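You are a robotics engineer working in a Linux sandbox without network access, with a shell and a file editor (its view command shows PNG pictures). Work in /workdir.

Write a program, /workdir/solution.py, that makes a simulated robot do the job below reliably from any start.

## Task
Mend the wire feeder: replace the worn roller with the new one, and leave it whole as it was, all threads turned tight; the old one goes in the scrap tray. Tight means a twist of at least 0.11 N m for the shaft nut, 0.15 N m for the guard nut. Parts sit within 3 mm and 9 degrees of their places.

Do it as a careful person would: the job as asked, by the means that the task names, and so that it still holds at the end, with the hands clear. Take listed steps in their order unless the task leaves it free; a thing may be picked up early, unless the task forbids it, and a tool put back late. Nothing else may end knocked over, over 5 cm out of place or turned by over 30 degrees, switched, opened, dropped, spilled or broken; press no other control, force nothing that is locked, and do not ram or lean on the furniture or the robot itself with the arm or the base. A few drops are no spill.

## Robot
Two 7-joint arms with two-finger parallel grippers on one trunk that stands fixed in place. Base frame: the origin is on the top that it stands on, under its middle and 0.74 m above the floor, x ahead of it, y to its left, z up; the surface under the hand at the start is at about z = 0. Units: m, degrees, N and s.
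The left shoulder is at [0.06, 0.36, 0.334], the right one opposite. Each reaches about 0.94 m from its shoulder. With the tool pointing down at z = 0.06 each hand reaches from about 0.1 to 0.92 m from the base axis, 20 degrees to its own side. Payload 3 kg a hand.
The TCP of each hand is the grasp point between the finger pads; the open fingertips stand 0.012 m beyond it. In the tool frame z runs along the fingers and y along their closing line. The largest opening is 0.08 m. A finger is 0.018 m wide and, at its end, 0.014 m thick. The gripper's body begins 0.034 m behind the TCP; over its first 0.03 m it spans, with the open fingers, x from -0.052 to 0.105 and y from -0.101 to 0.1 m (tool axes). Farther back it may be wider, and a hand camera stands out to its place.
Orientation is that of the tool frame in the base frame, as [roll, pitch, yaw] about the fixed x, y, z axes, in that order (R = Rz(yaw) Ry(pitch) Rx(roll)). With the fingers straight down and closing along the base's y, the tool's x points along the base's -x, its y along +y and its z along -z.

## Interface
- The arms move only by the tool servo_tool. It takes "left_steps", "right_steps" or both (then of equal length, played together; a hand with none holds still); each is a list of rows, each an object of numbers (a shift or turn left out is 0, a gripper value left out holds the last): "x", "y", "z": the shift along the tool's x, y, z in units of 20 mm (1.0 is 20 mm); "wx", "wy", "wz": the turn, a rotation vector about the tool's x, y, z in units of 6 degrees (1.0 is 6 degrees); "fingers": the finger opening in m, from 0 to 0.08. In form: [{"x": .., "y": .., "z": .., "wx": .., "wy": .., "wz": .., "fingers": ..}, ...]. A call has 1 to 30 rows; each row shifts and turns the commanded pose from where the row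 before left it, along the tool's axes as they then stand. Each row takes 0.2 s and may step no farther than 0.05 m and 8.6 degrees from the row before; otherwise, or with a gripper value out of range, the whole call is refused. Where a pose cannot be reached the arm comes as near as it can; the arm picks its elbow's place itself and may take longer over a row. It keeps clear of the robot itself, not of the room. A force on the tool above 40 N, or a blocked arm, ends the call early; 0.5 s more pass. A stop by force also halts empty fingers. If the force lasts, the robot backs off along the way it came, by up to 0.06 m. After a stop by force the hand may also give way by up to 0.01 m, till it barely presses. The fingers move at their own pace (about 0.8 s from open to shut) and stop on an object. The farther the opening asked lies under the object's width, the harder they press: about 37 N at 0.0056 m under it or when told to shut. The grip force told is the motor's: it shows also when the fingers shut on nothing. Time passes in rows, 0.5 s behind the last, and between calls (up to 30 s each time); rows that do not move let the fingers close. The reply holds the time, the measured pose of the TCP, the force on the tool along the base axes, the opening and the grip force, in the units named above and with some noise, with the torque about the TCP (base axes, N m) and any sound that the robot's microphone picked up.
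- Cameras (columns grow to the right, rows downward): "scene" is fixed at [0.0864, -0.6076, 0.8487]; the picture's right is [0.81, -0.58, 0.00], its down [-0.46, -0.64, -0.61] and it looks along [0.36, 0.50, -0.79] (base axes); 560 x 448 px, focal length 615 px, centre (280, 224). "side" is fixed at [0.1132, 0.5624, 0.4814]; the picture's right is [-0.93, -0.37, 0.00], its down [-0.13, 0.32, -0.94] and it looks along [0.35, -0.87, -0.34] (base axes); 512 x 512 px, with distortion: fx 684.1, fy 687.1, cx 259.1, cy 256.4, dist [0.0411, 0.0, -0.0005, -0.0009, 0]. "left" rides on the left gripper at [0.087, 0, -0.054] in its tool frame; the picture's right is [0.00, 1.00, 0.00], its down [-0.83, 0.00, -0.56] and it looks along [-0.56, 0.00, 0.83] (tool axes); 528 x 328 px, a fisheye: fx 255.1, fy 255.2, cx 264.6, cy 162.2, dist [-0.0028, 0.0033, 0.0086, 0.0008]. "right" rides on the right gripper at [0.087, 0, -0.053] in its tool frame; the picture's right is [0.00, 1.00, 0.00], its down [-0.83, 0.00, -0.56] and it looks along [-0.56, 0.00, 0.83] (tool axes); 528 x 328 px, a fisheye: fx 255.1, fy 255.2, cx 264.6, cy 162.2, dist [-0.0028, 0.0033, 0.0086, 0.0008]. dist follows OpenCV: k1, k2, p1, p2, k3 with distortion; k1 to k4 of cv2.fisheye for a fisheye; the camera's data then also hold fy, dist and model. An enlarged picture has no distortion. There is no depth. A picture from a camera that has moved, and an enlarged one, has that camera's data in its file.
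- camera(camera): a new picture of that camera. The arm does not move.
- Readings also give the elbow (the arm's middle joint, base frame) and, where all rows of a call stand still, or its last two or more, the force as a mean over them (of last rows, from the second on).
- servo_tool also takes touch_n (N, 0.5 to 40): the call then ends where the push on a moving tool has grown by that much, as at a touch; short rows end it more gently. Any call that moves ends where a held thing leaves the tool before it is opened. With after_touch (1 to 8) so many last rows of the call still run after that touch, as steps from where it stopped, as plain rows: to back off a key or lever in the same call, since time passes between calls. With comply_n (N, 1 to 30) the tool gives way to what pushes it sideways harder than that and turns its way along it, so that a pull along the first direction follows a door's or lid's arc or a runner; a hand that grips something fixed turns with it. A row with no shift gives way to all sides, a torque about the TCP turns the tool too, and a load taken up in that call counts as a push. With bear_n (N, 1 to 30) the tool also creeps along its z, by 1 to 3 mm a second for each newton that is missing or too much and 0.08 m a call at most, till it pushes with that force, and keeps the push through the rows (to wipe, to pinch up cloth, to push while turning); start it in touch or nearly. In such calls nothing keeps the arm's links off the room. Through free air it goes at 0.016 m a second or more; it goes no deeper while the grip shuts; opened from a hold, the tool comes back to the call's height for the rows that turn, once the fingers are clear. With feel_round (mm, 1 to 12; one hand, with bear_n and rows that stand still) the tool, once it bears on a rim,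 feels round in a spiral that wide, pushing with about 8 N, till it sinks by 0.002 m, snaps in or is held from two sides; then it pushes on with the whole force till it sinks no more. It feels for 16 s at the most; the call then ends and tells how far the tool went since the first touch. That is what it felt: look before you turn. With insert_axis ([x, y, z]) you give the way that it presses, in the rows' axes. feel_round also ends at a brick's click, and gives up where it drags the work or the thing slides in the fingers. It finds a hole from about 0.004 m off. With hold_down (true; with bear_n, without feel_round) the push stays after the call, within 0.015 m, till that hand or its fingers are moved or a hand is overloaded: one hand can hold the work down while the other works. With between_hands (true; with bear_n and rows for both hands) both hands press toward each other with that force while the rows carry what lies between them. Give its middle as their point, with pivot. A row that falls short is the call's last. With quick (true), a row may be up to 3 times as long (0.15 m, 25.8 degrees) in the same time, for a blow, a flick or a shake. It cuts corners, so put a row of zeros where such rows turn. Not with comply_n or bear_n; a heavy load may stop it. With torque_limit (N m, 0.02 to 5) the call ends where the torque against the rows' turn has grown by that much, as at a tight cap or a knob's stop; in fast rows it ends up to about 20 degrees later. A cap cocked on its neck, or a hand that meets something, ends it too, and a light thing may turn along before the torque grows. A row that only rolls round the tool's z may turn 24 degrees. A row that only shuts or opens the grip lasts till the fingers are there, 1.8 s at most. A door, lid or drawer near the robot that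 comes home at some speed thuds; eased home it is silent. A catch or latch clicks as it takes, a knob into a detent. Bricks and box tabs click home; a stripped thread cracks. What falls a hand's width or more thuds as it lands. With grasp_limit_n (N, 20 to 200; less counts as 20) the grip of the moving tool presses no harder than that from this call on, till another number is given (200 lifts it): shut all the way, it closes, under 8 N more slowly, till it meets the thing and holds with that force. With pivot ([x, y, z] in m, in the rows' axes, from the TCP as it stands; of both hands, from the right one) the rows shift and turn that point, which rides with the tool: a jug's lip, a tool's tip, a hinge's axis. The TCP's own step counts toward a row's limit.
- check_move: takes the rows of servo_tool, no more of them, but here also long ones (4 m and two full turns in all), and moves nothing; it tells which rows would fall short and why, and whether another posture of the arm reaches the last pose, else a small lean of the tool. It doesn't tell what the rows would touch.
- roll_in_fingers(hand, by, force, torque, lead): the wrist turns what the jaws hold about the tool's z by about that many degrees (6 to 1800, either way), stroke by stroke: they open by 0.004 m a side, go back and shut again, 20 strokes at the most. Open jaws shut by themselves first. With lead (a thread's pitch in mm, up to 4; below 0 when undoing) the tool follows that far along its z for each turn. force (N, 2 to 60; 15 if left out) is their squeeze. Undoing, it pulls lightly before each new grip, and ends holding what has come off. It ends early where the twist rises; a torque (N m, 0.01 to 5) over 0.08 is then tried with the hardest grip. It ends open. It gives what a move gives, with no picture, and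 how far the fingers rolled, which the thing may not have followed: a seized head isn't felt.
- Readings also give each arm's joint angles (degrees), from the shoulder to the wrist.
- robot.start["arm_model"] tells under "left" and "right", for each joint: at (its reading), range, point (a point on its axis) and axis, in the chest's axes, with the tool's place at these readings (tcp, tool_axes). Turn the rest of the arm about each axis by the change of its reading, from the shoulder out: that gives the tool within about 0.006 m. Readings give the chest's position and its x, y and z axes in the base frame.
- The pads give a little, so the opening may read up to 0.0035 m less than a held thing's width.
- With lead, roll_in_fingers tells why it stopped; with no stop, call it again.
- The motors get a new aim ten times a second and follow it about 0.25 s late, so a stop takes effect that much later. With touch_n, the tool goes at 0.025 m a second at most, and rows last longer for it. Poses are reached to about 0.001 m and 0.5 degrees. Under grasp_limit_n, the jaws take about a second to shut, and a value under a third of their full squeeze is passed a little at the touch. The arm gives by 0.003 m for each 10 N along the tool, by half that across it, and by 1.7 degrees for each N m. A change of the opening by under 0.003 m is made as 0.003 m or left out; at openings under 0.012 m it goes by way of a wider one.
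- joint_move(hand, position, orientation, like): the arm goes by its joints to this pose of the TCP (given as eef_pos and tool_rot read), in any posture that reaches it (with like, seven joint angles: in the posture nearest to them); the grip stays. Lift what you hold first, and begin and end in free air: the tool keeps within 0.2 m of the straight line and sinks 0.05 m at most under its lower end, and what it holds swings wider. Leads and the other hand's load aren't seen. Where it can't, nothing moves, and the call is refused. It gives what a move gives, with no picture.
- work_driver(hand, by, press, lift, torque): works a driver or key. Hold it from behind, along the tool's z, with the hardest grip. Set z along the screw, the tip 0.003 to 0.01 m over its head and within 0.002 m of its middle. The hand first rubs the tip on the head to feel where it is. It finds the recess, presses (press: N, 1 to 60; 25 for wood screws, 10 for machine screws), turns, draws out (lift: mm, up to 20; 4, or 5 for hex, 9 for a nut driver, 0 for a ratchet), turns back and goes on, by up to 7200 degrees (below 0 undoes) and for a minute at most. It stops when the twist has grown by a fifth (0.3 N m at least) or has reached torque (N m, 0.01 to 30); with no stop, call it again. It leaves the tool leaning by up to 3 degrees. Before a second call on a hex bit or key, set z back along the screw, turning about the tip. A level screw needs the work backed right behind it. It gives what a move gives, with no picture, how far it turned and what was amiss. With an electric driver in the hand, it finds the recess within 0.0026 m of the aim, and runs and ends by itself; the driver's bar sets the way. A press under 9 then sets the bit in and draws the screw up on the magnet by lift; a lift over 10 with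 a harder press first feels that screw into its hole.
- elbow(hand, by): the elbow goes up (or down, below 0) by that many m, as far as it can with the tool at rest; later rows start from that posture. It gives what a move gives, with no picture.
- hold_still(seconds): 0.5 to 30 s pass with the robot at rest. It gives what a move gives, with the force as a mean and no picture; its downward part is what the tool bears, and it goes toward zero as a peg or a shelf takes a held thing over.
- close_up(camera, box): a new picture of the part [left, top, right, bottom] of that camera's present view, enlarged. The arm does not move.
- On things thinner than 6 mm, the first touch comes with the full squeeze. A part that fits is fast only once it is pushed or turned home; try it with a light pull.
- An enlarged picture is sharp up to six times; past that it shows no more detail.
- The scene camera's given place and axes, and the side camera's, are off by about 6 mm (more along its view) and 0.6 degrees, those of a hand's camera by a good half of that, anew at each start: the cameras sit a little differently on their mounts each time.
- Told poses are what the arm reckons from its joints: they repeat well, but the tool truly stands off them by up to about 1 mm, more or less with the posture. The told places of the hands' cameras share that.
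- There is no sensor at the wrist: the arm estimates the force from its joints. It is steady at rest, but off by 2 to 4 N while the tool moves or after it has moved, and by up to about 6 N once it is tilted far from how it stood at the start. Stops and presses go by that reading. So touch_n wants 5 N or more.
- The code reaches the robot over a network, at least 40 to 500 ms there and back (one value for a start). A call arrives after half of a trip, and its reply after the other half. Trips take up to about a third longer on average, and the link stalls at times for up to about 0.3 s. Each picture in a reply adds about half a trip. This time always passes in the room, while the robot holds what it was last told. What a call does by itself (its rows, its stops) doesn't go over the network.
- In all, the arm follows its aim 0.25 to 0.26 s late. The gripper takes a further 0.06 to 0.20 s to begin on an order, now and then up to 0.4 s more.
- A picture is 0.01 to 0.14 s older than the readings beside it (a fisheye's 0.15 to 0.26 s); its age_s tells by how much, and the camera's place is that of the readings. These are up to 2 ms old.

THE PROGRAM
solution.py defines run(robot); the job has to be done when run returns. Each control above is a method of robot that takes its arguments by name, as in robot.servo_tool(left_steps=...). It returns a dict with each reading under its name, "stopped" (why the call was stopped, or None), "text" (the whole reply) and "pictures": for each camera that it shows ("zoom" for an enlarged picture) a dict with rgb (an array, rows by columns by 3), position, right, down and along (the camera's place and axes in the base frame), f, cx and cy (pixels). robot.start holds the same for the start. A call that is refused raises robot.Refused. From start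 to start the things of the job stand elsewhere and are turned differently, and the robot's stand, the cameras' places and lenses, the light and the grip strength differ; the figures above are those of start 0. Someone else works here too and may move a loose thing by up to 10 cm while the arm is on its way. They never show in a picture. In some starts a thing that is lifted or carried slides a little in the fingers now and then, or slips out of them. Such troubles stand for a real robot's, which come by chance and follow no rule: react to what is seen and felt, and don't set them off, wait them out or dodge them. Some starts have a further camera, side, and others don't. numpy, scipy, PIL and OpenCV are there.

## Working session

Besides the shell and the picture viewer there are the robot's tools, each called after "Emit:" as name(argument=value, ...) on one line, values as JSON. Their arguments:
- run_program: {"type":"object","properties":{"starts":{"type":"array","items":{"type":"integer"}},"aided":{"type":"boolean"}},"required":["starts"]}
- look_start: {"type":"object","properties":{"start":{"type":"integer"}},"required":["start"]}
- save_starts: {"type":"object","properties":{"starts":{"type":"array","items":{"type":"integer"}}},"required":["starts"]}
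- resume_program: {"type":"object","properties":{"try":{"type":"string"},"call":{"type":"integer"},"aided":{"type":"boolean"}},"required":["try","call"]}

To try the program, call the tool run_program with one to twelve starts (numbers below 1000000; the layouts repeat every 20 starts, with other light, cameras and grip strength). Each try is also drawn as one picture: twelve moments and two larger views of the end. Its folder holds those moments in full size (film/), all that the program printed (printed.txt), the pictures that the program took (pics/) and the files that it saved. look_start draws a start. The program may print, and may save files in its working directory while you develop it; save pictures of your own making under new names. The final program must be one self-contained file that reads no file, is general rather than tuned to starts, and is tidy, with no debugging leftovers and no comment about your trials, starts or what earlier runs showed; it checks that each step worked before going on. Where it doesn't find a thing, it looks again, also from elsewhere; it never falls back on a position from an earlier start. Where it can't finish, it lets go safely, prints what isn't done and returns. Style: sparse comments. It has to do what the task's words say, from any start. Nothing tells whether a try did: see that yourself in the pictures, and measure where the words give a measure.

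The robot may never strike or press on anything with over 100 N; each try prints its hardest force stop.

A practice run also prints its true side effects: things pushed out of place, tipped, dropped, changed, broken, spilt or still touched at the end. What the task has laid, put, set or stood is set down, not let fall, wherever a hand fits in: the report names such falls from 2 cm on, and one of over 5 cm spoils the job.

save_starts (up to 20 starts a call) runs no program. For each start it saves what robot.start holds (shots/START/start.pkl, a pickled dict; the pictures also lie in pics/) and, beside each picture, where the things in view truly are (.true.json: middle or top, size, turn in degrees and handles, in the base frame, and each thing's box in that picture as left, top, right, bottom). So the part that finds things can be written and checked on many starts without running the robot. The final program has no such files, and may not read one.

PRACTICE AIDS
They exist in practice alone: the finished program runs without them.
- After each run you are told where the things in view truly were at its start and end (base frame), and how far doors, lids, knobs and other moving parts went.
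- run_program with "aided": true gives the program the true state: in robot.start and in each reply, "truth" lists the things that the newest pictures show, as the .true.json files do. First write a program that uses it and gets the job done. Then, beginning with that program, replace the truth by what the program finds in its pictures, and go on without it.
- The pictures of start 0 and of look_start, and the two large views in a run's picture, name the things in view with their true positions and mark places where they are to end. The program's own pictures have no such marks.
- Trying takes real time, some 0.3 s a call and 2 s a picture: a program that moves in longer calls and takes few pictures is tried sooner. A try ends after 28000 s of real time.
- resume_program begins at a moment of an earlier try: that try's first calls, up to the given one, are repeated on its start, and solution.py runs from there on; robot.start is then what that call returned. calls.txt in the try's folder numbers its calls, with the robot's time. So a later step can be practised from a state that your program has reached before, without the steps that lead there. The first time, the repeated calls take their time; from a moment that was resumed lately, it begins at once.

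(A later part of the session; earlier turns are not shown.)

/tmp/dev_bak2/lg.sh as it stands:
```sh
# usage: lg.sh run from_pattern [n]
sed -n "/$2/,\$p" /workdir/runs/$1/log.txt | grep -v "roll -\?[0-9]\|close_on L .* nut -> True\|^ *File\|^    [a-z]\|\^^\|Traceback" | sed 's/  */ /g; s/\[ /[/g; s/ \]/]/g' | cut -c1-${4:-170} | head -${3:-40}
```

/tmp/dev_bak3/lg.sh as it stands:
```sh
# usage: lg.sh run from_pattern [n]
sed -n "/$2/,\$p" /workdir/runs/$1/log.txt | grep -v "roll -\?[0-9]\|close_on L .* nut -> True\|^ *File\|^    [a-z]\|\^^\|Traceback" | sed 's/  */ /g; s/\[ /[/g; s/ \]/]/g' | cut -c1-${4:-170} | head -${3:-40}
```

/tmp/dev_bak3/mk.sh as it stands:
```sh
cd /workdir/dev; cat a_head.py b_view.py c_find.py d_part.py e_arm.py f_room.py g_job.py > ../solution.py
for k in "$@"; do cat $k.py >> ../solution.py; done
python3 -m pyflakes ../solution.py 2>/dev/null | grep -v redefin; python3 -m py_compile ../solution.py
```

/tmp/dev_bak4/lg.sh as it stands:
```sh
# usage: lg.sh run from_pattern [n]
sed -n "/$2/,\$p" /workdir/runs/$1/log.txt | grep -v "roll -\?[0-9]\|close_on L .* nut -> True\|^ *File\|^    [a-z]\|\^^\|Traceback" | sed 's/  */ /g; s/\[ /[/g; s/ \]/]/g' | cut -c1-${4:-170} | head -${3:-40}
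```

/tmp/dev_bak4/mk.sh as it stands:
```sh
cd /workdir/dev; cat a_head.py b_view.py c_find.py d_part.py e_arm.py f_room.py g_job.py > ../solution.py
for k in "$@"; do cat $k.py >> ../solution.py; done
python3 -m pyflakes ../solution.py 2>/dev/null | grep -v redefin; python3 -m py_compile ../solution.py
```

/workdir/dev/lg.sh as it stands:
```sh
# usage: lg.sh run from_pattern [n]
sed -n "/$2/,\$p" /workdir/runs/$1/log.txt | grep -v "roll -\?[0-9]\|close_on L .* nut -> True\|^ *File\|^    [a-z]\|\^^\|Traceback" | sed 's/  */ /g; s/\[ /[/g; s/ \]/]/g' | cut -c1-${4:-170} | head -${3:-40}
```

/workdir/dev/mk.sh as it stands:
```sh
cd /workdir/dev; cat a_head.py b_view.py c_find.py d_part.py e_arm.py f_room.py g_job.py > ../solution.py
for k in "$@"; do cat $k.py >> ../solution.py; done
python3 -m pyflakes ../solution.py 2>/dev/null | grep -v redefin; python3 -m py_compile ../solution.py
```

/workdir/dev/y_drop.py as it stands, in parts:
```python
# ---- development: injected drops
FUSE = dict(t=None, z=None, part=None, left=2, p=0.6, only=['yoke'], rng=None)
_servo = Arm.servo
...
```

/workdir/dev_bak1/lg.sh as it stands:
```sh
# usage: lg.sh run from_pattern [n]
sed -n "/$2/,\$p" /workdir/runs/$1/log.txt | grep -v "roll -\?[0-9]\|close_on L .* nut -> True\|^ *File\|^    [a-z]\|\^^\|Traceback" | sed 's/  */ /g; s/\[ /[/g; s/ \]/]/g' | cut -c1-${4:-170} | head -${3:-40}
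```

Emit:
run_program(starts=[421,461,481,445,451,455,446,462], aided=true)

```text
start 421: the program ran to its end; ended at 1279 s after 739 calls; force stops 0; side effects: none; picture: runs/060_start421/film.png
truly, at the start (base frame, m): new roller middle [0.208, -0.195, 0.008], turned -112.0 degrees; shaft collar middle [0.318, -0.23, 0.069], turned -90.0 degrees; pressure yoke middle [0.345, -0.23, 0.06], turned -90.0 degrees; roller guard middle [0.318, -0.23, 0.106], turned -90.0 degrees; shaft nut middle [0.318, -0.23, 0.082], turned -90.0 degrees; guard nut middle [0.318, -0.278, 0.109], turned -90.0 degrees; worn roller middle [0.318, -0.23, 0.057], turned -90.0 degrees; scrap top [0.273, -0.419, 0.004], turned -93.0 degrees; feeder leaflet middle [0.58, -0.18, 0.133], turned -94.0 degrees; spool nut middle [0.33, -0.1, 0.098], turned -90.0 degrees; wire spool middle [0.33, -0.1, 0.068], turned -90.0 degrees; scrap tray middle [0.273, -0.419, 0.015], turned -93.0 degrees; centre disc middle [0.425, 0.17, 0.014], turned 90.0 degrees
truly, at the end (base frame, m): new roller middle [0.318, -0.23, 0.057], turned 180.0 degrees; shaft collar middle [0.318, -0.23, 0.069], turned -89.0 degrees; pressure yoke middle [0.345, -0.23, 0.06], turned -90.0 degrees; roller guard middle [0.318, -0.23, 0.106], turned -90.0 degrees; shaft nut middle [0.318, -0.23, 0.082], turned -100.0 degrees; guard nut middle [0.318, -0.278, 0.108], turned -94.0 degrees; worn roller middle [0.272, -0.419, 0.012], turned -47.0 degrees; scrap top [0.273, -0.419, 0.004], turned -93.0 degrees; flower leaflet middle [0.589, 0.395, 0.133], turned -90.0 degrees; spoon leaf middle [0.345, 0.232, 0.034], turned -90.0 degrees; flower stand middle [0.31, 0.395, 0.095], turned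 -90.0 degrees; petal holder middle [0.425, 0.255, 0.019], turned -90.0 degrees; scrap tray middle [0.273, -0.419, 0.015], turned -93.0 degrees; spoon leaf middle [0.275, 0.232, 0.034], turned -90.0 degrees; stem sleeve middle [0.215, 0.27, 0.028], turned 90.0 degrees; stem parts board middle [0.325, 0.215, 0.011], turned -90.0 degrees
found worn roller [ -45 -188    4] t0; slip guard nut z149; found guard nut [-186   95   12] t91; found guard nut [-144  117    0] t0; slip guard nut z110; found guard nut [-144  118    0] t0; slip guard nut z111; found guard nut [-151  124    6] t58; found guard nut [-132   74    0] t0; The feeder is mended.

start 461: the program ran to its end; ended at 934 s after 579 calls; force stops 0; side effects: none; picture: runs/060_start461/film.png
truly, at the start (base frame, m): new roller middle [0.208, -0.195, 0.008], turned -112.0 degrees; shaft collar middle [0.318, -0.23, 0.069], turned -90.0 degrees; pressure yoke middle [0.345, -0.23, 0.06], turned -90.0 degrees; roller guard middle [0.318, -0.23, 0.106], turned -90.0 degrees; shaft nut middle [0.318, -0.23, 0.082], turned -90.0 degrees; guard nut middle [0.318, -0.278, 0.109], turned -90.0 degrees; worn roller middle [0.318, -0.23, 0.057], turned -90.0 degrees; scrap top [0.273, -0.419, 0.004], turned -93.0 degrees; feeder leaflet middle [0.58, -0.18, 0.133], turned -94.0 degrees; spool nut middle [0.33, -0.1, 0.098], turned -90.0 degrees; wire spool middle [0.33, -0.1, 0.068], turned -90.0 degrees; scrap tray middle [0.273, -0.419, 0.015], turned -93.0 degrees; centre disc middle [0.425, 0.17, 0.014], turned 90.0 degrees
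truly, at the end (base frame, m): new roller middle [0.318, -0.23, 0.057], turned 178.0 degrees; shaft collar middle [0.319, -0.229, 0.069], turned -89.0 degrees; pressure yoke middle [0.345, -0.23, 0.06], turned -91.0 degrees; roller guard middle [0.318, -0.23, 0.106], turned -90.0 degrees; shaft nut middle [0.318, -0.23, 0.082], turned -100.0 degrees; guard nut middle [0.318, -0.278, 0.108], turned -89.0 degrees; worn roller middle [0.283, -0.434, 0.012], turned 147.0 degrees; scrap top [0.273, -0.419, 0.004], turned -93.0 degrees; flower leaflet middle [0.589, 0.395, 0.133], turned -90.0 degrees; spoon petal middle [0.413, 0.54, 0.049], turned 0.0 degrees; spoon leaf middle [0.345, 0.232, 0.034], turned -90.0 degrees; spoon petal middle [0.323, 0.54, 0.049], turned 0.0 degrees; flower stand middle [0.31, 0.395, 0.095], turned -90.0 degrees; petal holder middle [0.425, 0.255, 0.019], turned -90.0 degrees; scrap tray middle [0.273, -0.419, 0.015], turned -93.0 degrees; spoon leaf middle [0.275, 0.232, 0.034], turned -90.0 degrees
found worn roller [ -35 -203    4] t0; The feeder is mended.

start 481: the program ran to its end; ended at 1584 s after 732 calls; force stops 0; side effects: none; picture: runs/060_start481/film.png
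truly, at the start (base frame, m): new roller middle [0.208, -0.195, 0.008], turned -112.0 degrees; shaft collar middle [0.318, -0.23, 0.069], turned -90.0 degrees; pressure yoke middle [0.345, -0.23, 0.06], turned -90.0 degrees; roller guard middle [0.318, -0.23, 0.106], turned -90.0 degrees; shaft nut middle [0.318, -0.23, 0.082], turned -90.0 degrees; guard nut middle [0.318, -0.278, 0.109], turned -90.0 degrees; worn roller middle [0.318, -0.23, 0.057], turned -90.0 degrees; scrap top [0.273, -0.419, 0.004], turned -93.0 degrees; feeder leaflet middle [0.58, -0.18, 0.133], turned -94.0 degrees; spool nut middle [0.33, -0.1, 0.098], turned -90.0 degrees; wire spool middle [0.33, -0.1, 0.068], turned -90.0 degrees; centre disc middle [0.425, 0.17, 0.014], turned 90.0 degrees; scrap tray middle [0.273, -0.419, 0.015], turned -93.0 degrees
truly, at the end (base frame, m): new roller middle [0.318, -0.23, 0.057], turned 180.0 degrees; shaft collar middle [0.318, -0.23, 0.069], turned -90.0 degrees; pressure yoke middle [0.345, -0.23, 0.06], turned -90.0 degrees; roller guard middle [0.318, -0.23, 0.106], turned -90.0 degrees; shaft nut middle [0.318, -0.23, 0.082], turned -99.0 degrees; guard nut middle [0.318, -0.278, 0.108], turned -90.0 degrees; worn roller middle [0.271, -0.417, 0.012], turned -137.0 degrees; scrap top [0.271, -0.417, 0.004], turned -93.0 degrees; flower leaflet middle [0.589, 0.395, 0.133], turned -90.0 degrees; spoon petal middle [0.413, 0.54, 0.049], turned 0.0 degrees; spoon leaf middle [0.345, 0.232, 0.034], turned -90.0 degrees; spoon petal middle [0.323, 0.54, 0.049], turned 0.0 degrees; flower stand middle [0.31, 0.395, 0.095], turned -90.0 degrees; petal holder middle [0.425, 0.255, 0.019], turned -90.0 degrees; scrap tray middle [0.271,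 -0.417, 0.015], turned -93.0 degrees; spoon leaf middle [0.275, 0.232, 0.034], turned -90.0 degrees
found worn roller [ -46 -186    4] t0; slip yoke z42; found yoke [-56  64   7] t19; found yoke [-68  64   0] t0; found yoke [40  1 43] t12; found guard [-67 284   0] t0; The feeder is mended.

start 445: the program ran to its end; ended at 880 s after 505 calls; force stops 0; side effects: none; picture: runs/060_start445/film.png
truly, at the start (base frame, m): new roller middle [0.2, -0.186, 0.008], turned -96.0 degrees; shaft collar middle [0.368, -0.13, 0.069], turned -90.0 degrees; pressure yoke middle [0.395, -0.13, 0.06], turned -90.0 degrees; roller guard middle [0.368, -0.13, 0.106], turned -90.0 degrees; shaft nut middle [0.368, -0.13, 0.082], turned -90.0 degrees; guard nut middle [0.368, -0.178, 0.109], turned -90.0 degrees; worn roller middle [0.368, -0.13, 0.057], turned -90.0 degrees; scrap top [0.406, -0.324, 0.004], turned 86.0 degrees; spool nut middle [0.38, 0.0, 0.098], turned -90.0 degrees; wire spool middle [0.38, 0.0, 0.068], turned -90.0 degrees; feeder leaflet middle [0.617, -0.07, 0.133], turned -91.0 degrees; scrap tray middle [0.406, -0.324, 0.015], turned 86.0 degrees; centre disc middle [0.475, 0.27, 0.014], turned 90.0 degrees
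truly, at the end (base frame, m): new roller middle [0.368, -0.13, 0.057], turned -90.0 degrees; shaft collar middle [0.368, -0.13, 0.069], turned -24.0 degrees; pressure yoke middle [0.395, -0.13, 0.06], turned -90.0 degrees; roller guard middle [0.369, -0.13, 0.106], turned -90.0 degrees; shaft nut middle [0.368, -0.13, 0.082], turned 54.0 degrees; guard nut middle [0.368, -0.178, 0.108], turned -145.0 degrees; worn roller middle [0.405, -0.324, 0.012], turned 133.0 degrees; scrap top [0.406, -0.325, 0.004], turned 86.0 degrees; petal holder middle [0.475, 0.355, 0.019], turned -90.0 degrees; stem sleeve middle [0.265, 0.37, 0.028], turned 90.0 degrees; stem parts board middle [0.375, 0.315, 0.011], turned -90.0 degrees; centre disc middle [0.475, 0.27, 0.014], turned 90.0 degrees; stem sleeve middle [0.265, 0.26, 0.028], turned 90.0 degrees; flower stand middle [0.36, 0.495, 0.095], turned -90.0 degrees; flower leaflet middle [0.639, 0.495, 0.133], turned -90.0 degrees
The feeder is mended.

start 451: the program ran to its end; ended at 1015 s after 514 calls; force stops 0; side effects: none; picture: runs/060_start451/film.png
truly, at the start (base frame, m): new roller middle [0.212, -0.236, 0.008], turned -175.0 degrees; shaft collar middle [0.318, -0.18, 0.069], turned -90.0 degrees; pressure yoke middle [0.345, -0.18, 0.06], turned -90.0 degrees; roller guard middle [0.318, -0.18, 0.106], turned -90.0 degrees; shaft nut middle [0.318, -0.18, 0.082], turned -90.0 degrees; guard nut middle [0.318, -0.228, 0.109], turned -90.0 degrees; worn roller middle [0.318, -0.18, 0.057], turned -90.0 degrees; scrap top [0.278, -0.36, 0.004], turned 91.0 degrees; feeder leaflet middle [0.548, -0.065, 0.133], turned -84.0 degrees; spool nut middle [0.33, -0.05, 0.098],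 turned -90.0 degrees; wire spool middle [0.33, -0.05, 0.068], turned -90.0 degrees; scrap tray middle [0.278, -0.36, 0.015], turned 91.0 degrees
truly, at the end (base frame, m): new roller middle [0.318, -0.18, 0.057], turned 91.0 degrees; shaft collar middle [0.318, -0.18, 0.069], turned -92.0 degrees; pressure yoke middle [0.345, -0.18, 0.06], turned -90.0 degrees; roller guard middle [0.318, -0.18, 0.106], turned -90.0 degrees; shaft nut middle [0.318, -0.18, 0.082], turned -63.0 degrees; guard nut middle [0.318, -0.228, 0.108], turned 142.0 degrees; worn roller middle [0.274, -0.363, 0.012], turned 152.0 degrees; scrap top [0.278, -0.36, 0.004], turned 91.0 degrees; flower leaflet middle [0.589, 0.445, 0.133], turned -90.0 degrees; petal holder middle [0.425, 0.305, 0.019], turned -90.0 degrees; spoon leaf middle [0.275, 0.282, 0.034], turned -90.0 degrees; flower stand middle [0.31, 0.445, 0.095], turned -90.0 degrees; centre disc middle [0.425, 0.22, 0.014], turned 90.0 degrees; stem parts board middle [0.325, 0.265, 0.011], turned -90.0 degrees; stem sleeve middle [0.215, 0.32, 0.028], turned 90.0 degrees; stem sleeve middle [0.215, 0.265, 0.028], turned 90.0 degrees
The feeder is mended.

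start 455: the program ran to its end; ended at 1006 s after 532 calls; force stops 0; side effects: none; picture: runs/060_start455/film.png
truly, at the start (base frame, m): new roller middle [0.202, -0.248, 0.008], turned 86.0 degrees; shaft collar middle [0.368, -0.13, 0.069], turned -90.0 degrees; pressure yoke middle [0.395, -0.13, 0.06], turned -90.0 degrees; roller guard middle [0.368, -0.13, 0.106], turned -90.0 degrees; shaft nut middle [0.368, -0.13, 0.082], turned -90.0 degrees; guard nut middle [0.368, -0.178, 0.109], turned -90.0 degrees; worn roller middle [0.368, -0.13, 0.057], turned -90.0 degrees; scrap top [0.317, -0.278, 0.004], turned -123.0 degrees; feeder leaflet middle [0.605, -0.031, 0.133], turned -87.0 degrees; spool nut middle [0.38, 0.0, 0.098], turned -90.0 degrees; wire spool middle [0.38, 0.0, 0.068], turned -90.0 degrees; scrap tray middle [0.317, -0.278, 0.015], turned -123.0 degrees
truly, at the end (base frame, m): new roller middle [0.368, -0.13, 0.057], turned 90.0 degrees; shaft collar middle [0.368, -0.13, 0.069], turned -101.0 degrees; pressure yoke middle [0.395, -0.129, 0.06], turned -90.0 degrees; roller guard middle [0.368, -0.13, 0.106], turned -90.0 degrees; shaft nut middle [0.368, -0.13, 0.082], turned 44.0 degrees; guard nut middle [0.368, -0.178, 0.108], turned -135.0 degrees; worn roller middle [0.316, -0.279, 0.012], turned -169.0 degrees; scrap top [0.317, -0.278, 0.004], turned -123.0 degrees; spoon leaf middle [0.395, 0.332, 0.034], turned -90.0 degrees; spoon leaf middle [0.325, 0.332, 0.034], turned -90.0 degrees; petal holder middle [0.475, 0.355, 0.019], turned -90.0 degrees; stem sleeve middle [0.265, 0.37, 0.028], turned 90.0 degrees; stem sleeve middle [0.265, 0.315, 0.028], turned 90.0 degrees; stem parts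 board middle [0.375, 0.315, 0.011], turned -90.0 degrees; centre disc middle [0.475, 0.27, 0.014], turned 90.0 degrees; stem sleeve middle [0.265, 0.26, 0.028], turned 90.0 degrees
The feeder is mended.

start 446: the program ran to its end; ended at 916 s after 503 calls; force stops 0; side effects: none; picture: runs/060_start446/film.png
truly, at the start (base frame, m): new roller middle [0.185, -0.142, 0.008], turned -163.0 degrees; shaft collar middle [0.368, -0.13, 0.069], turned -90.0 degrees; pressure yoke middle [0.395, -0.13, 0.06], turned -90.0 degrees; roller guard middle [0.368, -0.13, 0.106], turned -90.0 degrees; shaft nut middle [0.368, -0.13, 0.082], turned -90.0 degrees; guard nut middle [0.368, -0.178, 0.109], turned -90.0 degrees; worn roller middle [0.368, -0.13, 0.057], turned -90.0 degrees; scrap top [0.357, -0.325, 0.004], turned 48.0 degrees; feeder leaflet middle [0.587, -0.114, 0.133], turned -77.0 degrees; scrap tray middle [0.357, -0.325, 0.015], turned 48.0 degrees; spool nut middle [0.38, 0.0, 0.098], turned -90.0 degrees; wire spool middle [0.38, 0.0, 0.068], turned -90.0 degrees
truly, at the end (base frame, m): new roller middle [0.368, -0.13, 0.057], turned -89.0 degrees; shaft collar middle [0.368, -0.13, 0.069], turned -90.0 degrees; pressure yoke middle [0.395, -0.13, 0.06], turned -90.0 degrees; roller guard middle [0.368, -0.13, 0.106], turned -90.0 degrees; shaft nut middle [0.368, -0.13, 0.082], turned 40.0 degrees; guard nut middle [0.368, -0.178, 0.108], turned -135.0 degrees; worn roller middle [0.358, -0.324, 0.012], turned 138.0 degrees; scrap top [0.357, -0.325, 0.004], turned 48.0 degrees; spoon leaf middle [0.395, 0.332, 0.034], turned -90.0 degrees; spoon leaf middle [0.325, 0.332, 0.034], turned -90.0 degrees;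 petal holder middle [0.475, 0.355, 0.019], turned -90.0 degrees; stem sleeve middle [0.265, 0.37, 0.028], turned 90.0 degrees; stem sleeve middle [0.265, 0.315, 0.028], turned 90.0 degrees; stem parts board middle [0.375, 0.315, 0.011], turned -90.0 degrees; centre disc middle [0.475, 0.27, 0.014], turned 90.0 degrees; stem sleeve middle [0.265, 0.26, 0.028], turned 90.0 degrees
The feeder is mended.

start 462: the program ran to its end; ended at 934 s after 592 calls; force stops 0; side effects: none; picture: runs/060_start462/film.png
truly, at the start (base frame, m): new roller middle [0.257, -0.205, 0.008], turned -129.0 degrees; shaft collar middle [0.368, -0.23, 0.069], turned -90.0 degrees; pressure yoke middle [0.395, -0.23, 0.06], turned -90.0 degrees; roller guard middle [0.368, -0.23, 0.106], turned -90.0 degrees; shaft nut middle [0.368, -0.23, 0.082], turned -90.0 degrees; guard nut middle [0.368, -0.278, 0.109], turned -90.0 degrees; worn roller middle [0.368, -0.23, 0.057], turned -90.0 degrees; scrap top [0.247, -0.44, 0.004], turned 167.0 degrees; spool nut middle [0.38, -0.1, 0.098], turned -90.0 degrees; feeder leaflet middle [0.603, -0.194, 0.133], turned -91.0 degrees; wire spool middle [0.38, -0.1, 0.068], turned -90.0 degrees; scrap tray middle [0.247, -0.44, 0.015], turned 167.0 degrees; centre disc middle [0.475, 0.17, 0.014], turned 90.0 degrees; petal holder middle [0.475, 0.255, 0.019], turned -90.0 degrees; spoon leaf middle [0.395, 0.232, 0.034], turned -90.0 degrees; stem parts board middle [0.375, 0.215, 0.011], turned -90.0 degrees
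truly, at the end (base frame, m): new roller middle [0.368, -0.23, 0.057], turned -180.0 degrees; shaft collar middle [0.369, -0.23, 0.069], turned -79.0 degrees; pressure yoke middle [0.395, -0.23, 0.06], turned -90.0 degrees; roller guard middle [0.369, -0.23, 0.106], turned -90.0 degrees; shaft nut middle [0.368, -0.23, 0.082], turned -123.0 degrees; guard nut middle [0.368, -0.278, 0.108], turned -142.0 degrees; worn roller middle [0.239, -0.435, 0.012], turned -155.0 degrees; scrap top [0.247, -0.44, 0.004], turned 167.0 degrees; flower stand middle [0.36, 0.395, 0.095], turned -90.0 degrees; spoon petal middle [0.373, 0.54, 0.049], turned 0.0 degrees; flower leaflet middle [0.639, 0.395, 0.133], turned -90.0 degrees; spoon leaf middle [0.395, 0.232, 0.034], turned -90.0 degrees; spoon petal middle [0.463, 0.54, 0.049], turned 0.0 degrees; scrap tray middle [0.247, -0.44, 0.015], turned 167.0 degrees; spoon leaf middle [0.325, 0.232, 0.034], turned -90.0 degrees; petal holder middle [0.475, 0.255, 0.019], turned -90.0 degrees
found worn roller [-130 -205    4] t0; The feeder is mended.
```

```bash
cd /workdir; bash dev/lg.sh 060_start481 "remove yoke" 14 190; echo ...; bash dev/lg.sh 060_start481 "fit yoke" 75 190 | grep -v "no reach\|swing_to"
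```

```text
 230.8 > remove yoke #105
 230.8 > pick L yoke #105
 230.8 choose L [104] yoke -> ([346. -230.1 79.9] y180/p-12 0.0800)
 240.1 still_there L yoke -> True | tcp [346.5 -230.4 140.5] F [1.4 -1.9 -0.1] w 0.08 q3 5 | est [344.7 -230.1 45.] -0 t0 seated true [345 -230 60] y-90.0 t0
 246.0 creep 0.0799 -> False | tcp [346.3 -230.3 79.8] F [1.3 -0.3 0.9] w 0.08 q3 6
 248.0 close_on L yoke -> True | tcp [346.3 -230.3 79.8] F [1.3 -0.5 0.8] w 0.0694 q3 6 | est [344.7 -230.1 45.] -0 t0 held true [345 -230 60] y-90.0 t0
 253.1 creep 0.1078 -> False | tcp [348.7 -230.1 108.6] F [2.1 0.3 -0.6] w 0.0694 q3 5
 253.1 draw_up L yoke -> None | tcp [348.7 -230.1 108.6] F [2.1 0.3 -0.6] w 0.0694 q3 5 | est [344.7 -230.1 45.] -0 t0 held true [347 -230 89] y-90.0 t0
 253.1 pick -> True | tcp [348.7 -230.1 108.6] F [2.1 0.3 -0.6] w 0.0694 q3 5 | est [344.7 -230.1 45.] -0 t0 held true [347 -230 89] y-90.0 t0
 253.1 > park L yoke #114
 253.1 > prop_up L yoke #114
 253.1 choose L [19] yoke -> ([245.8 -163.9 34.8] y0/p-12 0.0800)
 258.9 carry [211.5 -119.8 0.] y-180/p-12 -> True | tcp [212.7 -120.2 88.6] F [1.8 -0.2 -0.4] w 0.0694 q3 11
 266.6 carry [211.5 -119.8 0.] y0/p-12 -> True | tcp [213. -120.1 88.2] F [0.2 -0.7 -1.5] w 0.0694 q3 -35
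...
 886.9 > fit yoke #449
 886.9 > pick L yoke #449
 886.9 choose L [104] yoke -> ([247.7 -164.1 34.9] y-0/p-12 0.0800)
 894.2 still_there L yoke -> True | tcp [248.1 -163.5 94.7] F [-1.1 -0.3 -0.2] w 0.08 q3 -5 | est [249. -164.1 0.] 180 t0 loose true [250 -164 15] y90.0 t0
 899.3 creep 0.0349 -> False | tcp [248. -163.5 34.6] F [1.4 -1.4 -0.6] w 0.08 q3 -8
 901.3 close_on L yoke -> True | tcp [248. -163.4 34.7] F [1.1 -1.1 -0.3] w 0.0694 q3 -8 | est [249. -164.1 0.] 180 t0 held true [250 -163 15] y90.0 t0
 901.3 pick -> True | tcp [248. -163.4 34.7] F [1.1 -1.1 -0.3] w 0.0694 q3 -8 | est [249. -164.1 0.] 180 t0 held true [250 -163 15] y90.0 t0
 901.3 > slide_on L yoke #456
 901.3 choose L [1] yoke -> ([345.7 -230.2 79.7] y180/p-12 0.0780)
 904.0 #458 servo_tool STOP stopped in row 4 (left hand): the held thing left the tool; the commanded pose is now the measured one
 905.8 SLIP yoke [248.7 -163.3 42.1]
 905.8 > search yoke #459
 905.8 > locate yoke [248.7 -163.3 42.1] 0.0407 #459
 929.3 fit_pose 3 views 0.53 [255.8 -165.3 21.7] t19 true [249 -166 15] y90.0 t5
 929.3 locate -> (0.0668 [260.9 -165.6 7.1] y-180/p-161) | est [248.7 -163.3 42.1] 180 t0 lost true [249 -166 15] y90.0 t5
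 929.3 > fit yoke #472
 929.3 > pick L yoke #472
 929.3 choose L [100] yoke -> ([248.2 -164.8 39.6] y0/p-31 0.0800)
 958.5 still_there L yoke -> False | tcp [248.4 -163.4 99.8] F [-1. 0. 0.2] w 0.08 q3 -32 | est [260.9 -165.6 7.1] -180 t19 loose true [249 -166 15] y90.0 t5
 961.5 creep 0.0776 -> False | tcp [248.8 -163.5 77.9] F [-2.1 0. 0.1] w 0.08 q3 -38
 961.5 > search yoke #483
 961.5 > locate yoke [329.7 -235. 0.] 0.0700 #483
 985.7 fit_pose 3 views 0.37 [371.4 -248.2 133.7] t14 true [249 -166 15] y90.0 t5
 985.7 locate -> (-0.0933 [368. -246.6 118.6] y172/p167) | est [260.9 -165.6 7.1] -180 t19 lost true [249 -166 15] y90.0 t5
1026.5 > locate yoke [242. -138. 0.] 0.0307 #506
1047.6 fit_pose 3 views 0.52 [247.6 -165.6 13.6] t9 true [249 -166 15] y90.0 t5
1047.6 locate -> (0.0636 [245.2 -165.1 -1.7] y180/p171) | est [260.9 -165.6 7.1] -180 t19 lost true [249 -166 15] y90.0 t5
1047.6 pick -> False | tcp [276.6 -158. 170.1] F [0.6 -0.7 0.9] w 0.08 q3 2 | est [249.7 -166. 0.] 180 t0 loose true [249 -166 15] y90.0 t5
1047.6 > pick L yoke #518
1047.6 choose L [104] yoke -> ([248.4 -166. 34.9] y-0/p-12 0.0800)
1068.7 creep 0.0349 -> False | tcp [249.1 -165.5 35.1] F [-0.7 -0.6 -0.4] w 0.08 q3 -24
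1070.8 close_on L yoke -> True | tcp [249.1 -165.7 35.3] F [-0.4 -0.7 -0.2] w 0.0694 q3 -24 | est [249.7 -166. 0.] 180 t0 held true [249 -165 15] y90.0 t5
1070.8 pick -> True | tcp [249.1 -165.7 35.3] F [-0.4 -0.7 -0.2] w 0.0694 q3 -24 | est [249.7 -166. 0.] 180 t0 held true [249 -165 15] y90.0 t5
1070.8 > slide_on L yoke #523
1070.8 choose L [1] yoke -> ([345.3 -230.2 80.3] y180/p-12 0.0780)
1074.2 carry [211.5 -119.8 0.] y-0/p-12 -> True | tcp [211.5 -119.7 67.1] F [0.3 -0.7 0.1] w 0.0694 q3 -29
1082.1 carry [211.5 -119.8 0.] y180/p-12 -> True | tcp [212.4 -119.5 87.2] F [-1.7 -1.1 0.4] w 0.0694 q3 25
1087.2 carry [346.3 -230.2 112.3] y180/p-12 -> True | tcp [346.6 -230.3 127.9] F [0. -0.1 -0.2] w 0.0694 q3 19
1091.1 creep 0.1013 -> False | tcp [346.1 -230.2 100.3] F [-0.2 0. 0.] w 0.0694 q3 19
1095.9 creep 0.0763 -> True | tcp [345.6 -230.2 98.1] F [-0.7 0.3 1.6] w 0.0694 q3 19
1115.1 creep 0.0763 -> True | tcp [345. -231.2 98.4] F [4.1 -0.5 1.4] w 0.0694 q3 21
1134.4 creep 0.0763 -> True | tcp [346.6 -231.4 98.2] F [-0.5 -1.4 2.8] w 0.0694 q3 23
1153.5 creep 0.1123 -> False | tcp [343.2 -229.5 108.3] F [-0.9 -0.9 -0.6] w 0.0694 q3 25
1157.0 creep 0.1013 -> False | tcp [347.6 -228.4 99.7] F [-0.3 -0.6 0.1] w 0.0694 q3 25
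1160.1 creep 0.0763 -> True | tcp [346.5 -229.3 98.5] F [0. -0.6 1.] w 0.0694 q3 25
1179.2 creep 0.0763 -> True | tcp [345.3 -226.7 98.1] F [0.8 -2.2 1.1] w 0.0694 q3 26
1198.4 creep 0.0763 -> True | tcp [348.6 -227.3 98.3] F [0.4 -1.5 1.4] w 0.0694 q3 28
1204.0 #548 servo_tool STOP stopped in row 5 (left hand): it sank and bears again, or is held from two sides; the commanded pose is now the measured one
1204.0 slide_on -> True | tcp [352.7 -228.1 80.3] F [0.8 0.2 1.3] w 0.0694 q3 27 | est [249.7 -166. 0.] 180 t0 held true [354 -228 60] y-90.0 t5
1212.0 creep 0.0980 -> False | tcp [345.3 -230.3 97.6] F [1. -0.5 2.2] w 0.0 q3 23
1216.4 creep 0.0830 -> True | tcp [345.2 -230.5 87.8] F [-0.2 -1.2 0.3] w 0.0 q3 23
1218.3 height_of L yoke -> -0.0002 | tcp [345.2 -230.4 169.7] F [0.4 0. -0.7] w 0.0 q3 27 | est [344.7 -230.1 45.] -0 t0 seated true [354 -228 60] y-90.0 t8
1218.3 > search yoke #555
1218.3 > locate yoke [329.7 -235. 0.] 0.0700 #555
1238.5 fit_pose 3 views 0.60 [354.6 -228.9 58.7] t12 true [354 -228 60] y-90.0 t8
1238.5 locate -> (0.1364 [357.8 -229. 43.6] y-0/p168) | est [344.7 -230.1 45.] -0 t0 lost true [354 -228 60] y-90.0 t8
1238.5 > pick L yoke #567
1238.5 choose L [104] yoke -> ([351.9 -228.8 77.9] y180/p-0 0.0800)
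1265.4 still_there L yoke -> True | tcp [351.8 -228.1 137.6] F [0.1 -2.4 -0.3] w 0.0797 q3 27 | est [357.8 -229. 43.6] -0 t12 loose true [354 -228 60] y-90.0 t8
1270.6 creep 0.0779 -> False | tcp [351.6 -229.3 78.1] F [0. -1.7 0.8] w 0.0797 q3 24
1272.7 close_on L yoke -> True | tcp [351.7 -229.3 78.3] F [-0.3 -1.7 0.8] w 0.0694 q3 24 | est [357.8 -229. 43.6] -0 t12 held true [354 -229 60] y-90.0 t8
1277.9 creep 0.1074 -> False | tcp [353.5 -228.5 106.5] F [1. -1.3 -1.] w 0.0694 q3 26
1277.9 draw_up L yoke -> None | tcp [353.5 -228.5 106.5] F [1. -1.3 -1.] w 0.0694 q3 26 | est [357.8 -229. 43.6] -0 t12 held true [356 -228 88] y-90.0 t8
1277.9 pick -> True | tcp [353.5 -228.5 106.5] F [1. -1.3 -1.] w 0.0694 q3 26 | est [357.8 -229. 43.6] -0 t12 held true [356 -228 88] y-90.0 t8
1277.9 > slide_on L yoke #576
1277.9 choose L [1] yoke -> ([345.8 -230.1 80.2] y-180/p-12 0.0780)
1280.2 carry [346.8 -230.1 112.2] y-180/p-12 -> True | tcp [346.9 -230. 126.9] F [-0.7 -1.1 -0.7] w 0.0694 q3 31
1284.1 creep 0.1012 -> False | tcp [347.1 -229.4 100.5] F [0.4 -1.9 -0.4] w 0.0694 q3 30
1292.1 creep 0.0762 -> True | tcp [346.4 -230.1 79.9] F [1.8 -1.8 -0.9] w 0.0694 q3 29
1292.1 slide_on -> True | tcp [346.4 -230.1 79.9] F [1.8 -1.8 -0.9] w 0.0694 q3 29 | est [357.8 -229. 43.6] -0 t12 held true [345 -230 62] y-90.0 t3
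1300.2 creep 0.0980 -> False | tcp [344.9 -229.7 97.6] F [0.1 0. 1.8] w 0.0 q3 25
1304.4 creep 0.0830 -> True | tcp [344.4 -229.7 87.9] F [0.4 0.1 2.] w 0.0 q3 25
1306.4 height_of L yoke -> -0.0001 | tcp [344.5 -229.5 170.1] F [0.3 0. -0.1] w 0.0 q3 29 | est [344.7 -230.1 45.] -0 t0 seated true [345 -230 60] y-90.0 t0
1306.4 > fit guard #591
```

```bash
cd /workdir; bash dev/lg.sh 060_start421 "fit guard nut" 90 170 | grep -v "no reach\|swing_to\|inspect\|still_there\|pick ->\|locate"
```

```text
 856.4 > fit guard nut #493
 856.4 > pick L guard nut #493
 856.4 choose L [1560] guard nut -> ([177.9 -98.6 19.8] y-55/p0 0.0375)
 866.8 creep 0.0198 -> False | tcp [177.9 -99.2 20.] F [-0.2 0. 0.3] w 0.0381 q3 5
 868.0 > slide_on L guard nut #502
 870.4 #503 servo_tool STOP stopped in row 8 (left hand): the held thing left the tool; the commanded pose is now the measured one
 871.8 SLIP guard nut [178.2 -99. 149.4]
 871.8 > search guard nut #504
 889.4 fit_pose 3 views 0.77 [141.2 -133.2 11.9] t91 true [141 -134 13] y-83.0 t90
 889.4 > pick L guard nut #516
 889.4 choose L [428] guard nut -> ([149. -132.1 17.2] y8/p37 0.0375)
 906.2 creep 0.0172 -> False | tcp [149.5 -131.4 17.] F [0.8 1.5 -1.2] w 0.0376 q3 13
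 907.4 > park L guard nut #522
 907.4 choose L [192] guard nut -> ([181. -114. 21.3] y-0/p-28 0.0355)
 913.3 carry [181. -114. 21.3] y-0/p-28 -> True | tcp [181.3 -114.5 169.5] F [0.9 -0.9 0.2] w 0.0235 q3 7
 917.3 creep 0.0333 -> False | tcp [180.9 -113.8 34.] F [0.5 -0.3 1.3] w 0.0235 q3 -40
 922.3 creep 0.0133 -> True | tcp [180.3 -114.1 22.4] F [0.3 0.3 1.3] w 0.0235 q3 -39
 925.8 > search guard nut #532
 951.1 fit_pose 3 views 0.90 [173.6 -112.7 10.1] t4 true [174 -113 10] y-57.0 t0
 951.1 set_down L guard nut ([181. -114. 21.3] y-0/p-28 0.0355) -> True | tcp [137. -114. 169.9] F [0.6 0.4 -0.5] w 0.0799 q3 4 | est [173.8 -112.9 0.] 29 t0 loose true [
 951.1 > fit guard nut #548
 960.2 > pick L guard nut #549
 960.2 choose L [1560] guard nut -> ([173.8 -112.9 19.8] y-121/p0 0.0375)
 972.8 creep 0.0198 -> False | tcp [173.5 -114.4 20.3] F [-0.9 0.9 -0.7] w 0.0378 q3 9
 974.1 > slide_on L guard nut #558
 976.0 #559 servo_tool STOP stopped in row 6 (left hand): the held thing left the tool; the commanded pose is now the measured one
 977.4 SLIP guard nut [174.1 -113.1 110.5]
 977.4 > search guard nut #560
 995.3 fit_pose 3 views 0.89 [174.2 -112.2 9.8] t5 true [174 -112 10] y-63.0 t0
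 995.3 > fit guard nut #573
1003.9 > pick L guard nut #574
1003.9 choose L [1560] guard nut -> ([173.9 -112.3 19.8] y-122/p0 0.0375)
1016.3 creep 0.0198 -> False | tcp [173.5 -113.1 19.5] F [0.7 0.4 0.] w 0.0376 q3 12
1017.6 > slide_on L guard nut #583
1019.6 #584 servo_tool STOP stopped in row 6 (left hand): the held thing left the tool; the commanded pose is now the measured one
1020.9 SLIP guard nut [172.8 -112. 111.2]
1020.9 > search guard nut #585
1038.5 fit_pose 3 views 0.85 [174. -108.6 11.6] t58 true [174 -108 11] y-80.0 t55
1038.5 > pick L guard nut #598
1046.7 choose L [508] guard nut -> ([179.6 -110.5 19.5] y-22/p22 0.0375)
1054.8 creep 0.0195 -> False | tcp [180. -110.5 19.9] F [0.9 0.5 0.2] w 0.0376 q3 19
1055.9 > park L guard nut #604
1055.9 choose L [192] guard nut -> ([185.4 -153. 20.2] y-60/p-28 0.0355)
1062.9 carry [185.4 -153. 20.2] y-60/p-28 -> True | tcp [184.9 -153.1 171.] F [1.9 0.3 1.3] w 0.0242 q3 12
1066.8 creep 0.0322 -> False | tcp [185.2 -154.3 32.1] F [0.8 0.9 1.1] w 0.0242 q3 22
1072.0 creep 0.0122 -> True | tcp [185. -153.5 20.3] F [1.3 0.7 1.9] w 0.0242 q3 36
1075.5 > search guard nut #614
1113.9 fit_pose 3 views 0.90 [185.8 -155.6 9.3] t4 true [186 -155 10] y-102.0 t0
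1113.9 set_down L guard nut ([185.4 -153. 20.2] y-60/p-28 0.0355) -> True | tcp [150.3 -134.5 169.6] F [0.3 0. -0.5] w 0.0801 q3 -10 | est [185.9 -155.9 0.] 113 t0 loose 
1113.9 > fit guard nut #640
1122.7 > pick L guard nut #641
1122.7 choose L [1560] guard nut -> ([185.9 -155.9 19.8] y-133/p0 0.0375)
1135.9 creep 0.0198 -> False | tcp [184.6 -156.7 19.5] F [0.5 0.8 0.] w 0.0372 q3 0
1137.2 > slide_on L guard nut #651
1141.6 carry [317.9 -279.1 138.5] y-90/p0 -> True | tcp [317.7 -279.3 170.2] F [-0.7 0.8 0.2] w 0.0235 q3 -9
1147.2 creep 0.1205 -> True | tcp [317.8 -279.5 124.7] F [0.3 0.4 2.3] w 0.0235 q3 -8
1147.2 slide_on -> True | tcp [317.8 -279.5 124.7] F [0.3 0.4 2.3] w 0.0235 q3 -8 | est [185.5 -156.5 0.] 0 t0 held true [318 -278 114] y-59.0 t0
1147.2 > screw_down L guard nut #656
1263.7 twist_of L 0.1450 -> 0.3389 | tcp [317.5 -279.3 118.4] F [0.9 -0.9 -0.5] w 0.0242 q3 10
1268.3 creep 0.1400 -> False | tcp [318.2 -278.4 140.1] F [0.8 -0.7 0.] w 0.0 q3 7
1271.9 creep 0.1250 -> True | tcp [318. -278.2 130.3] F [0.1 -0.4 0.6] w 0.0 q3 7
```

```bash
cd /workdir; sed -i "s/left=2, p=0.6, only=\['yoke'\]/left=4, p=0.3, only=None/" dev/y_drop.py; bash dev/mk.sh z_dbg y_drop
```

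```text
(no output)
```

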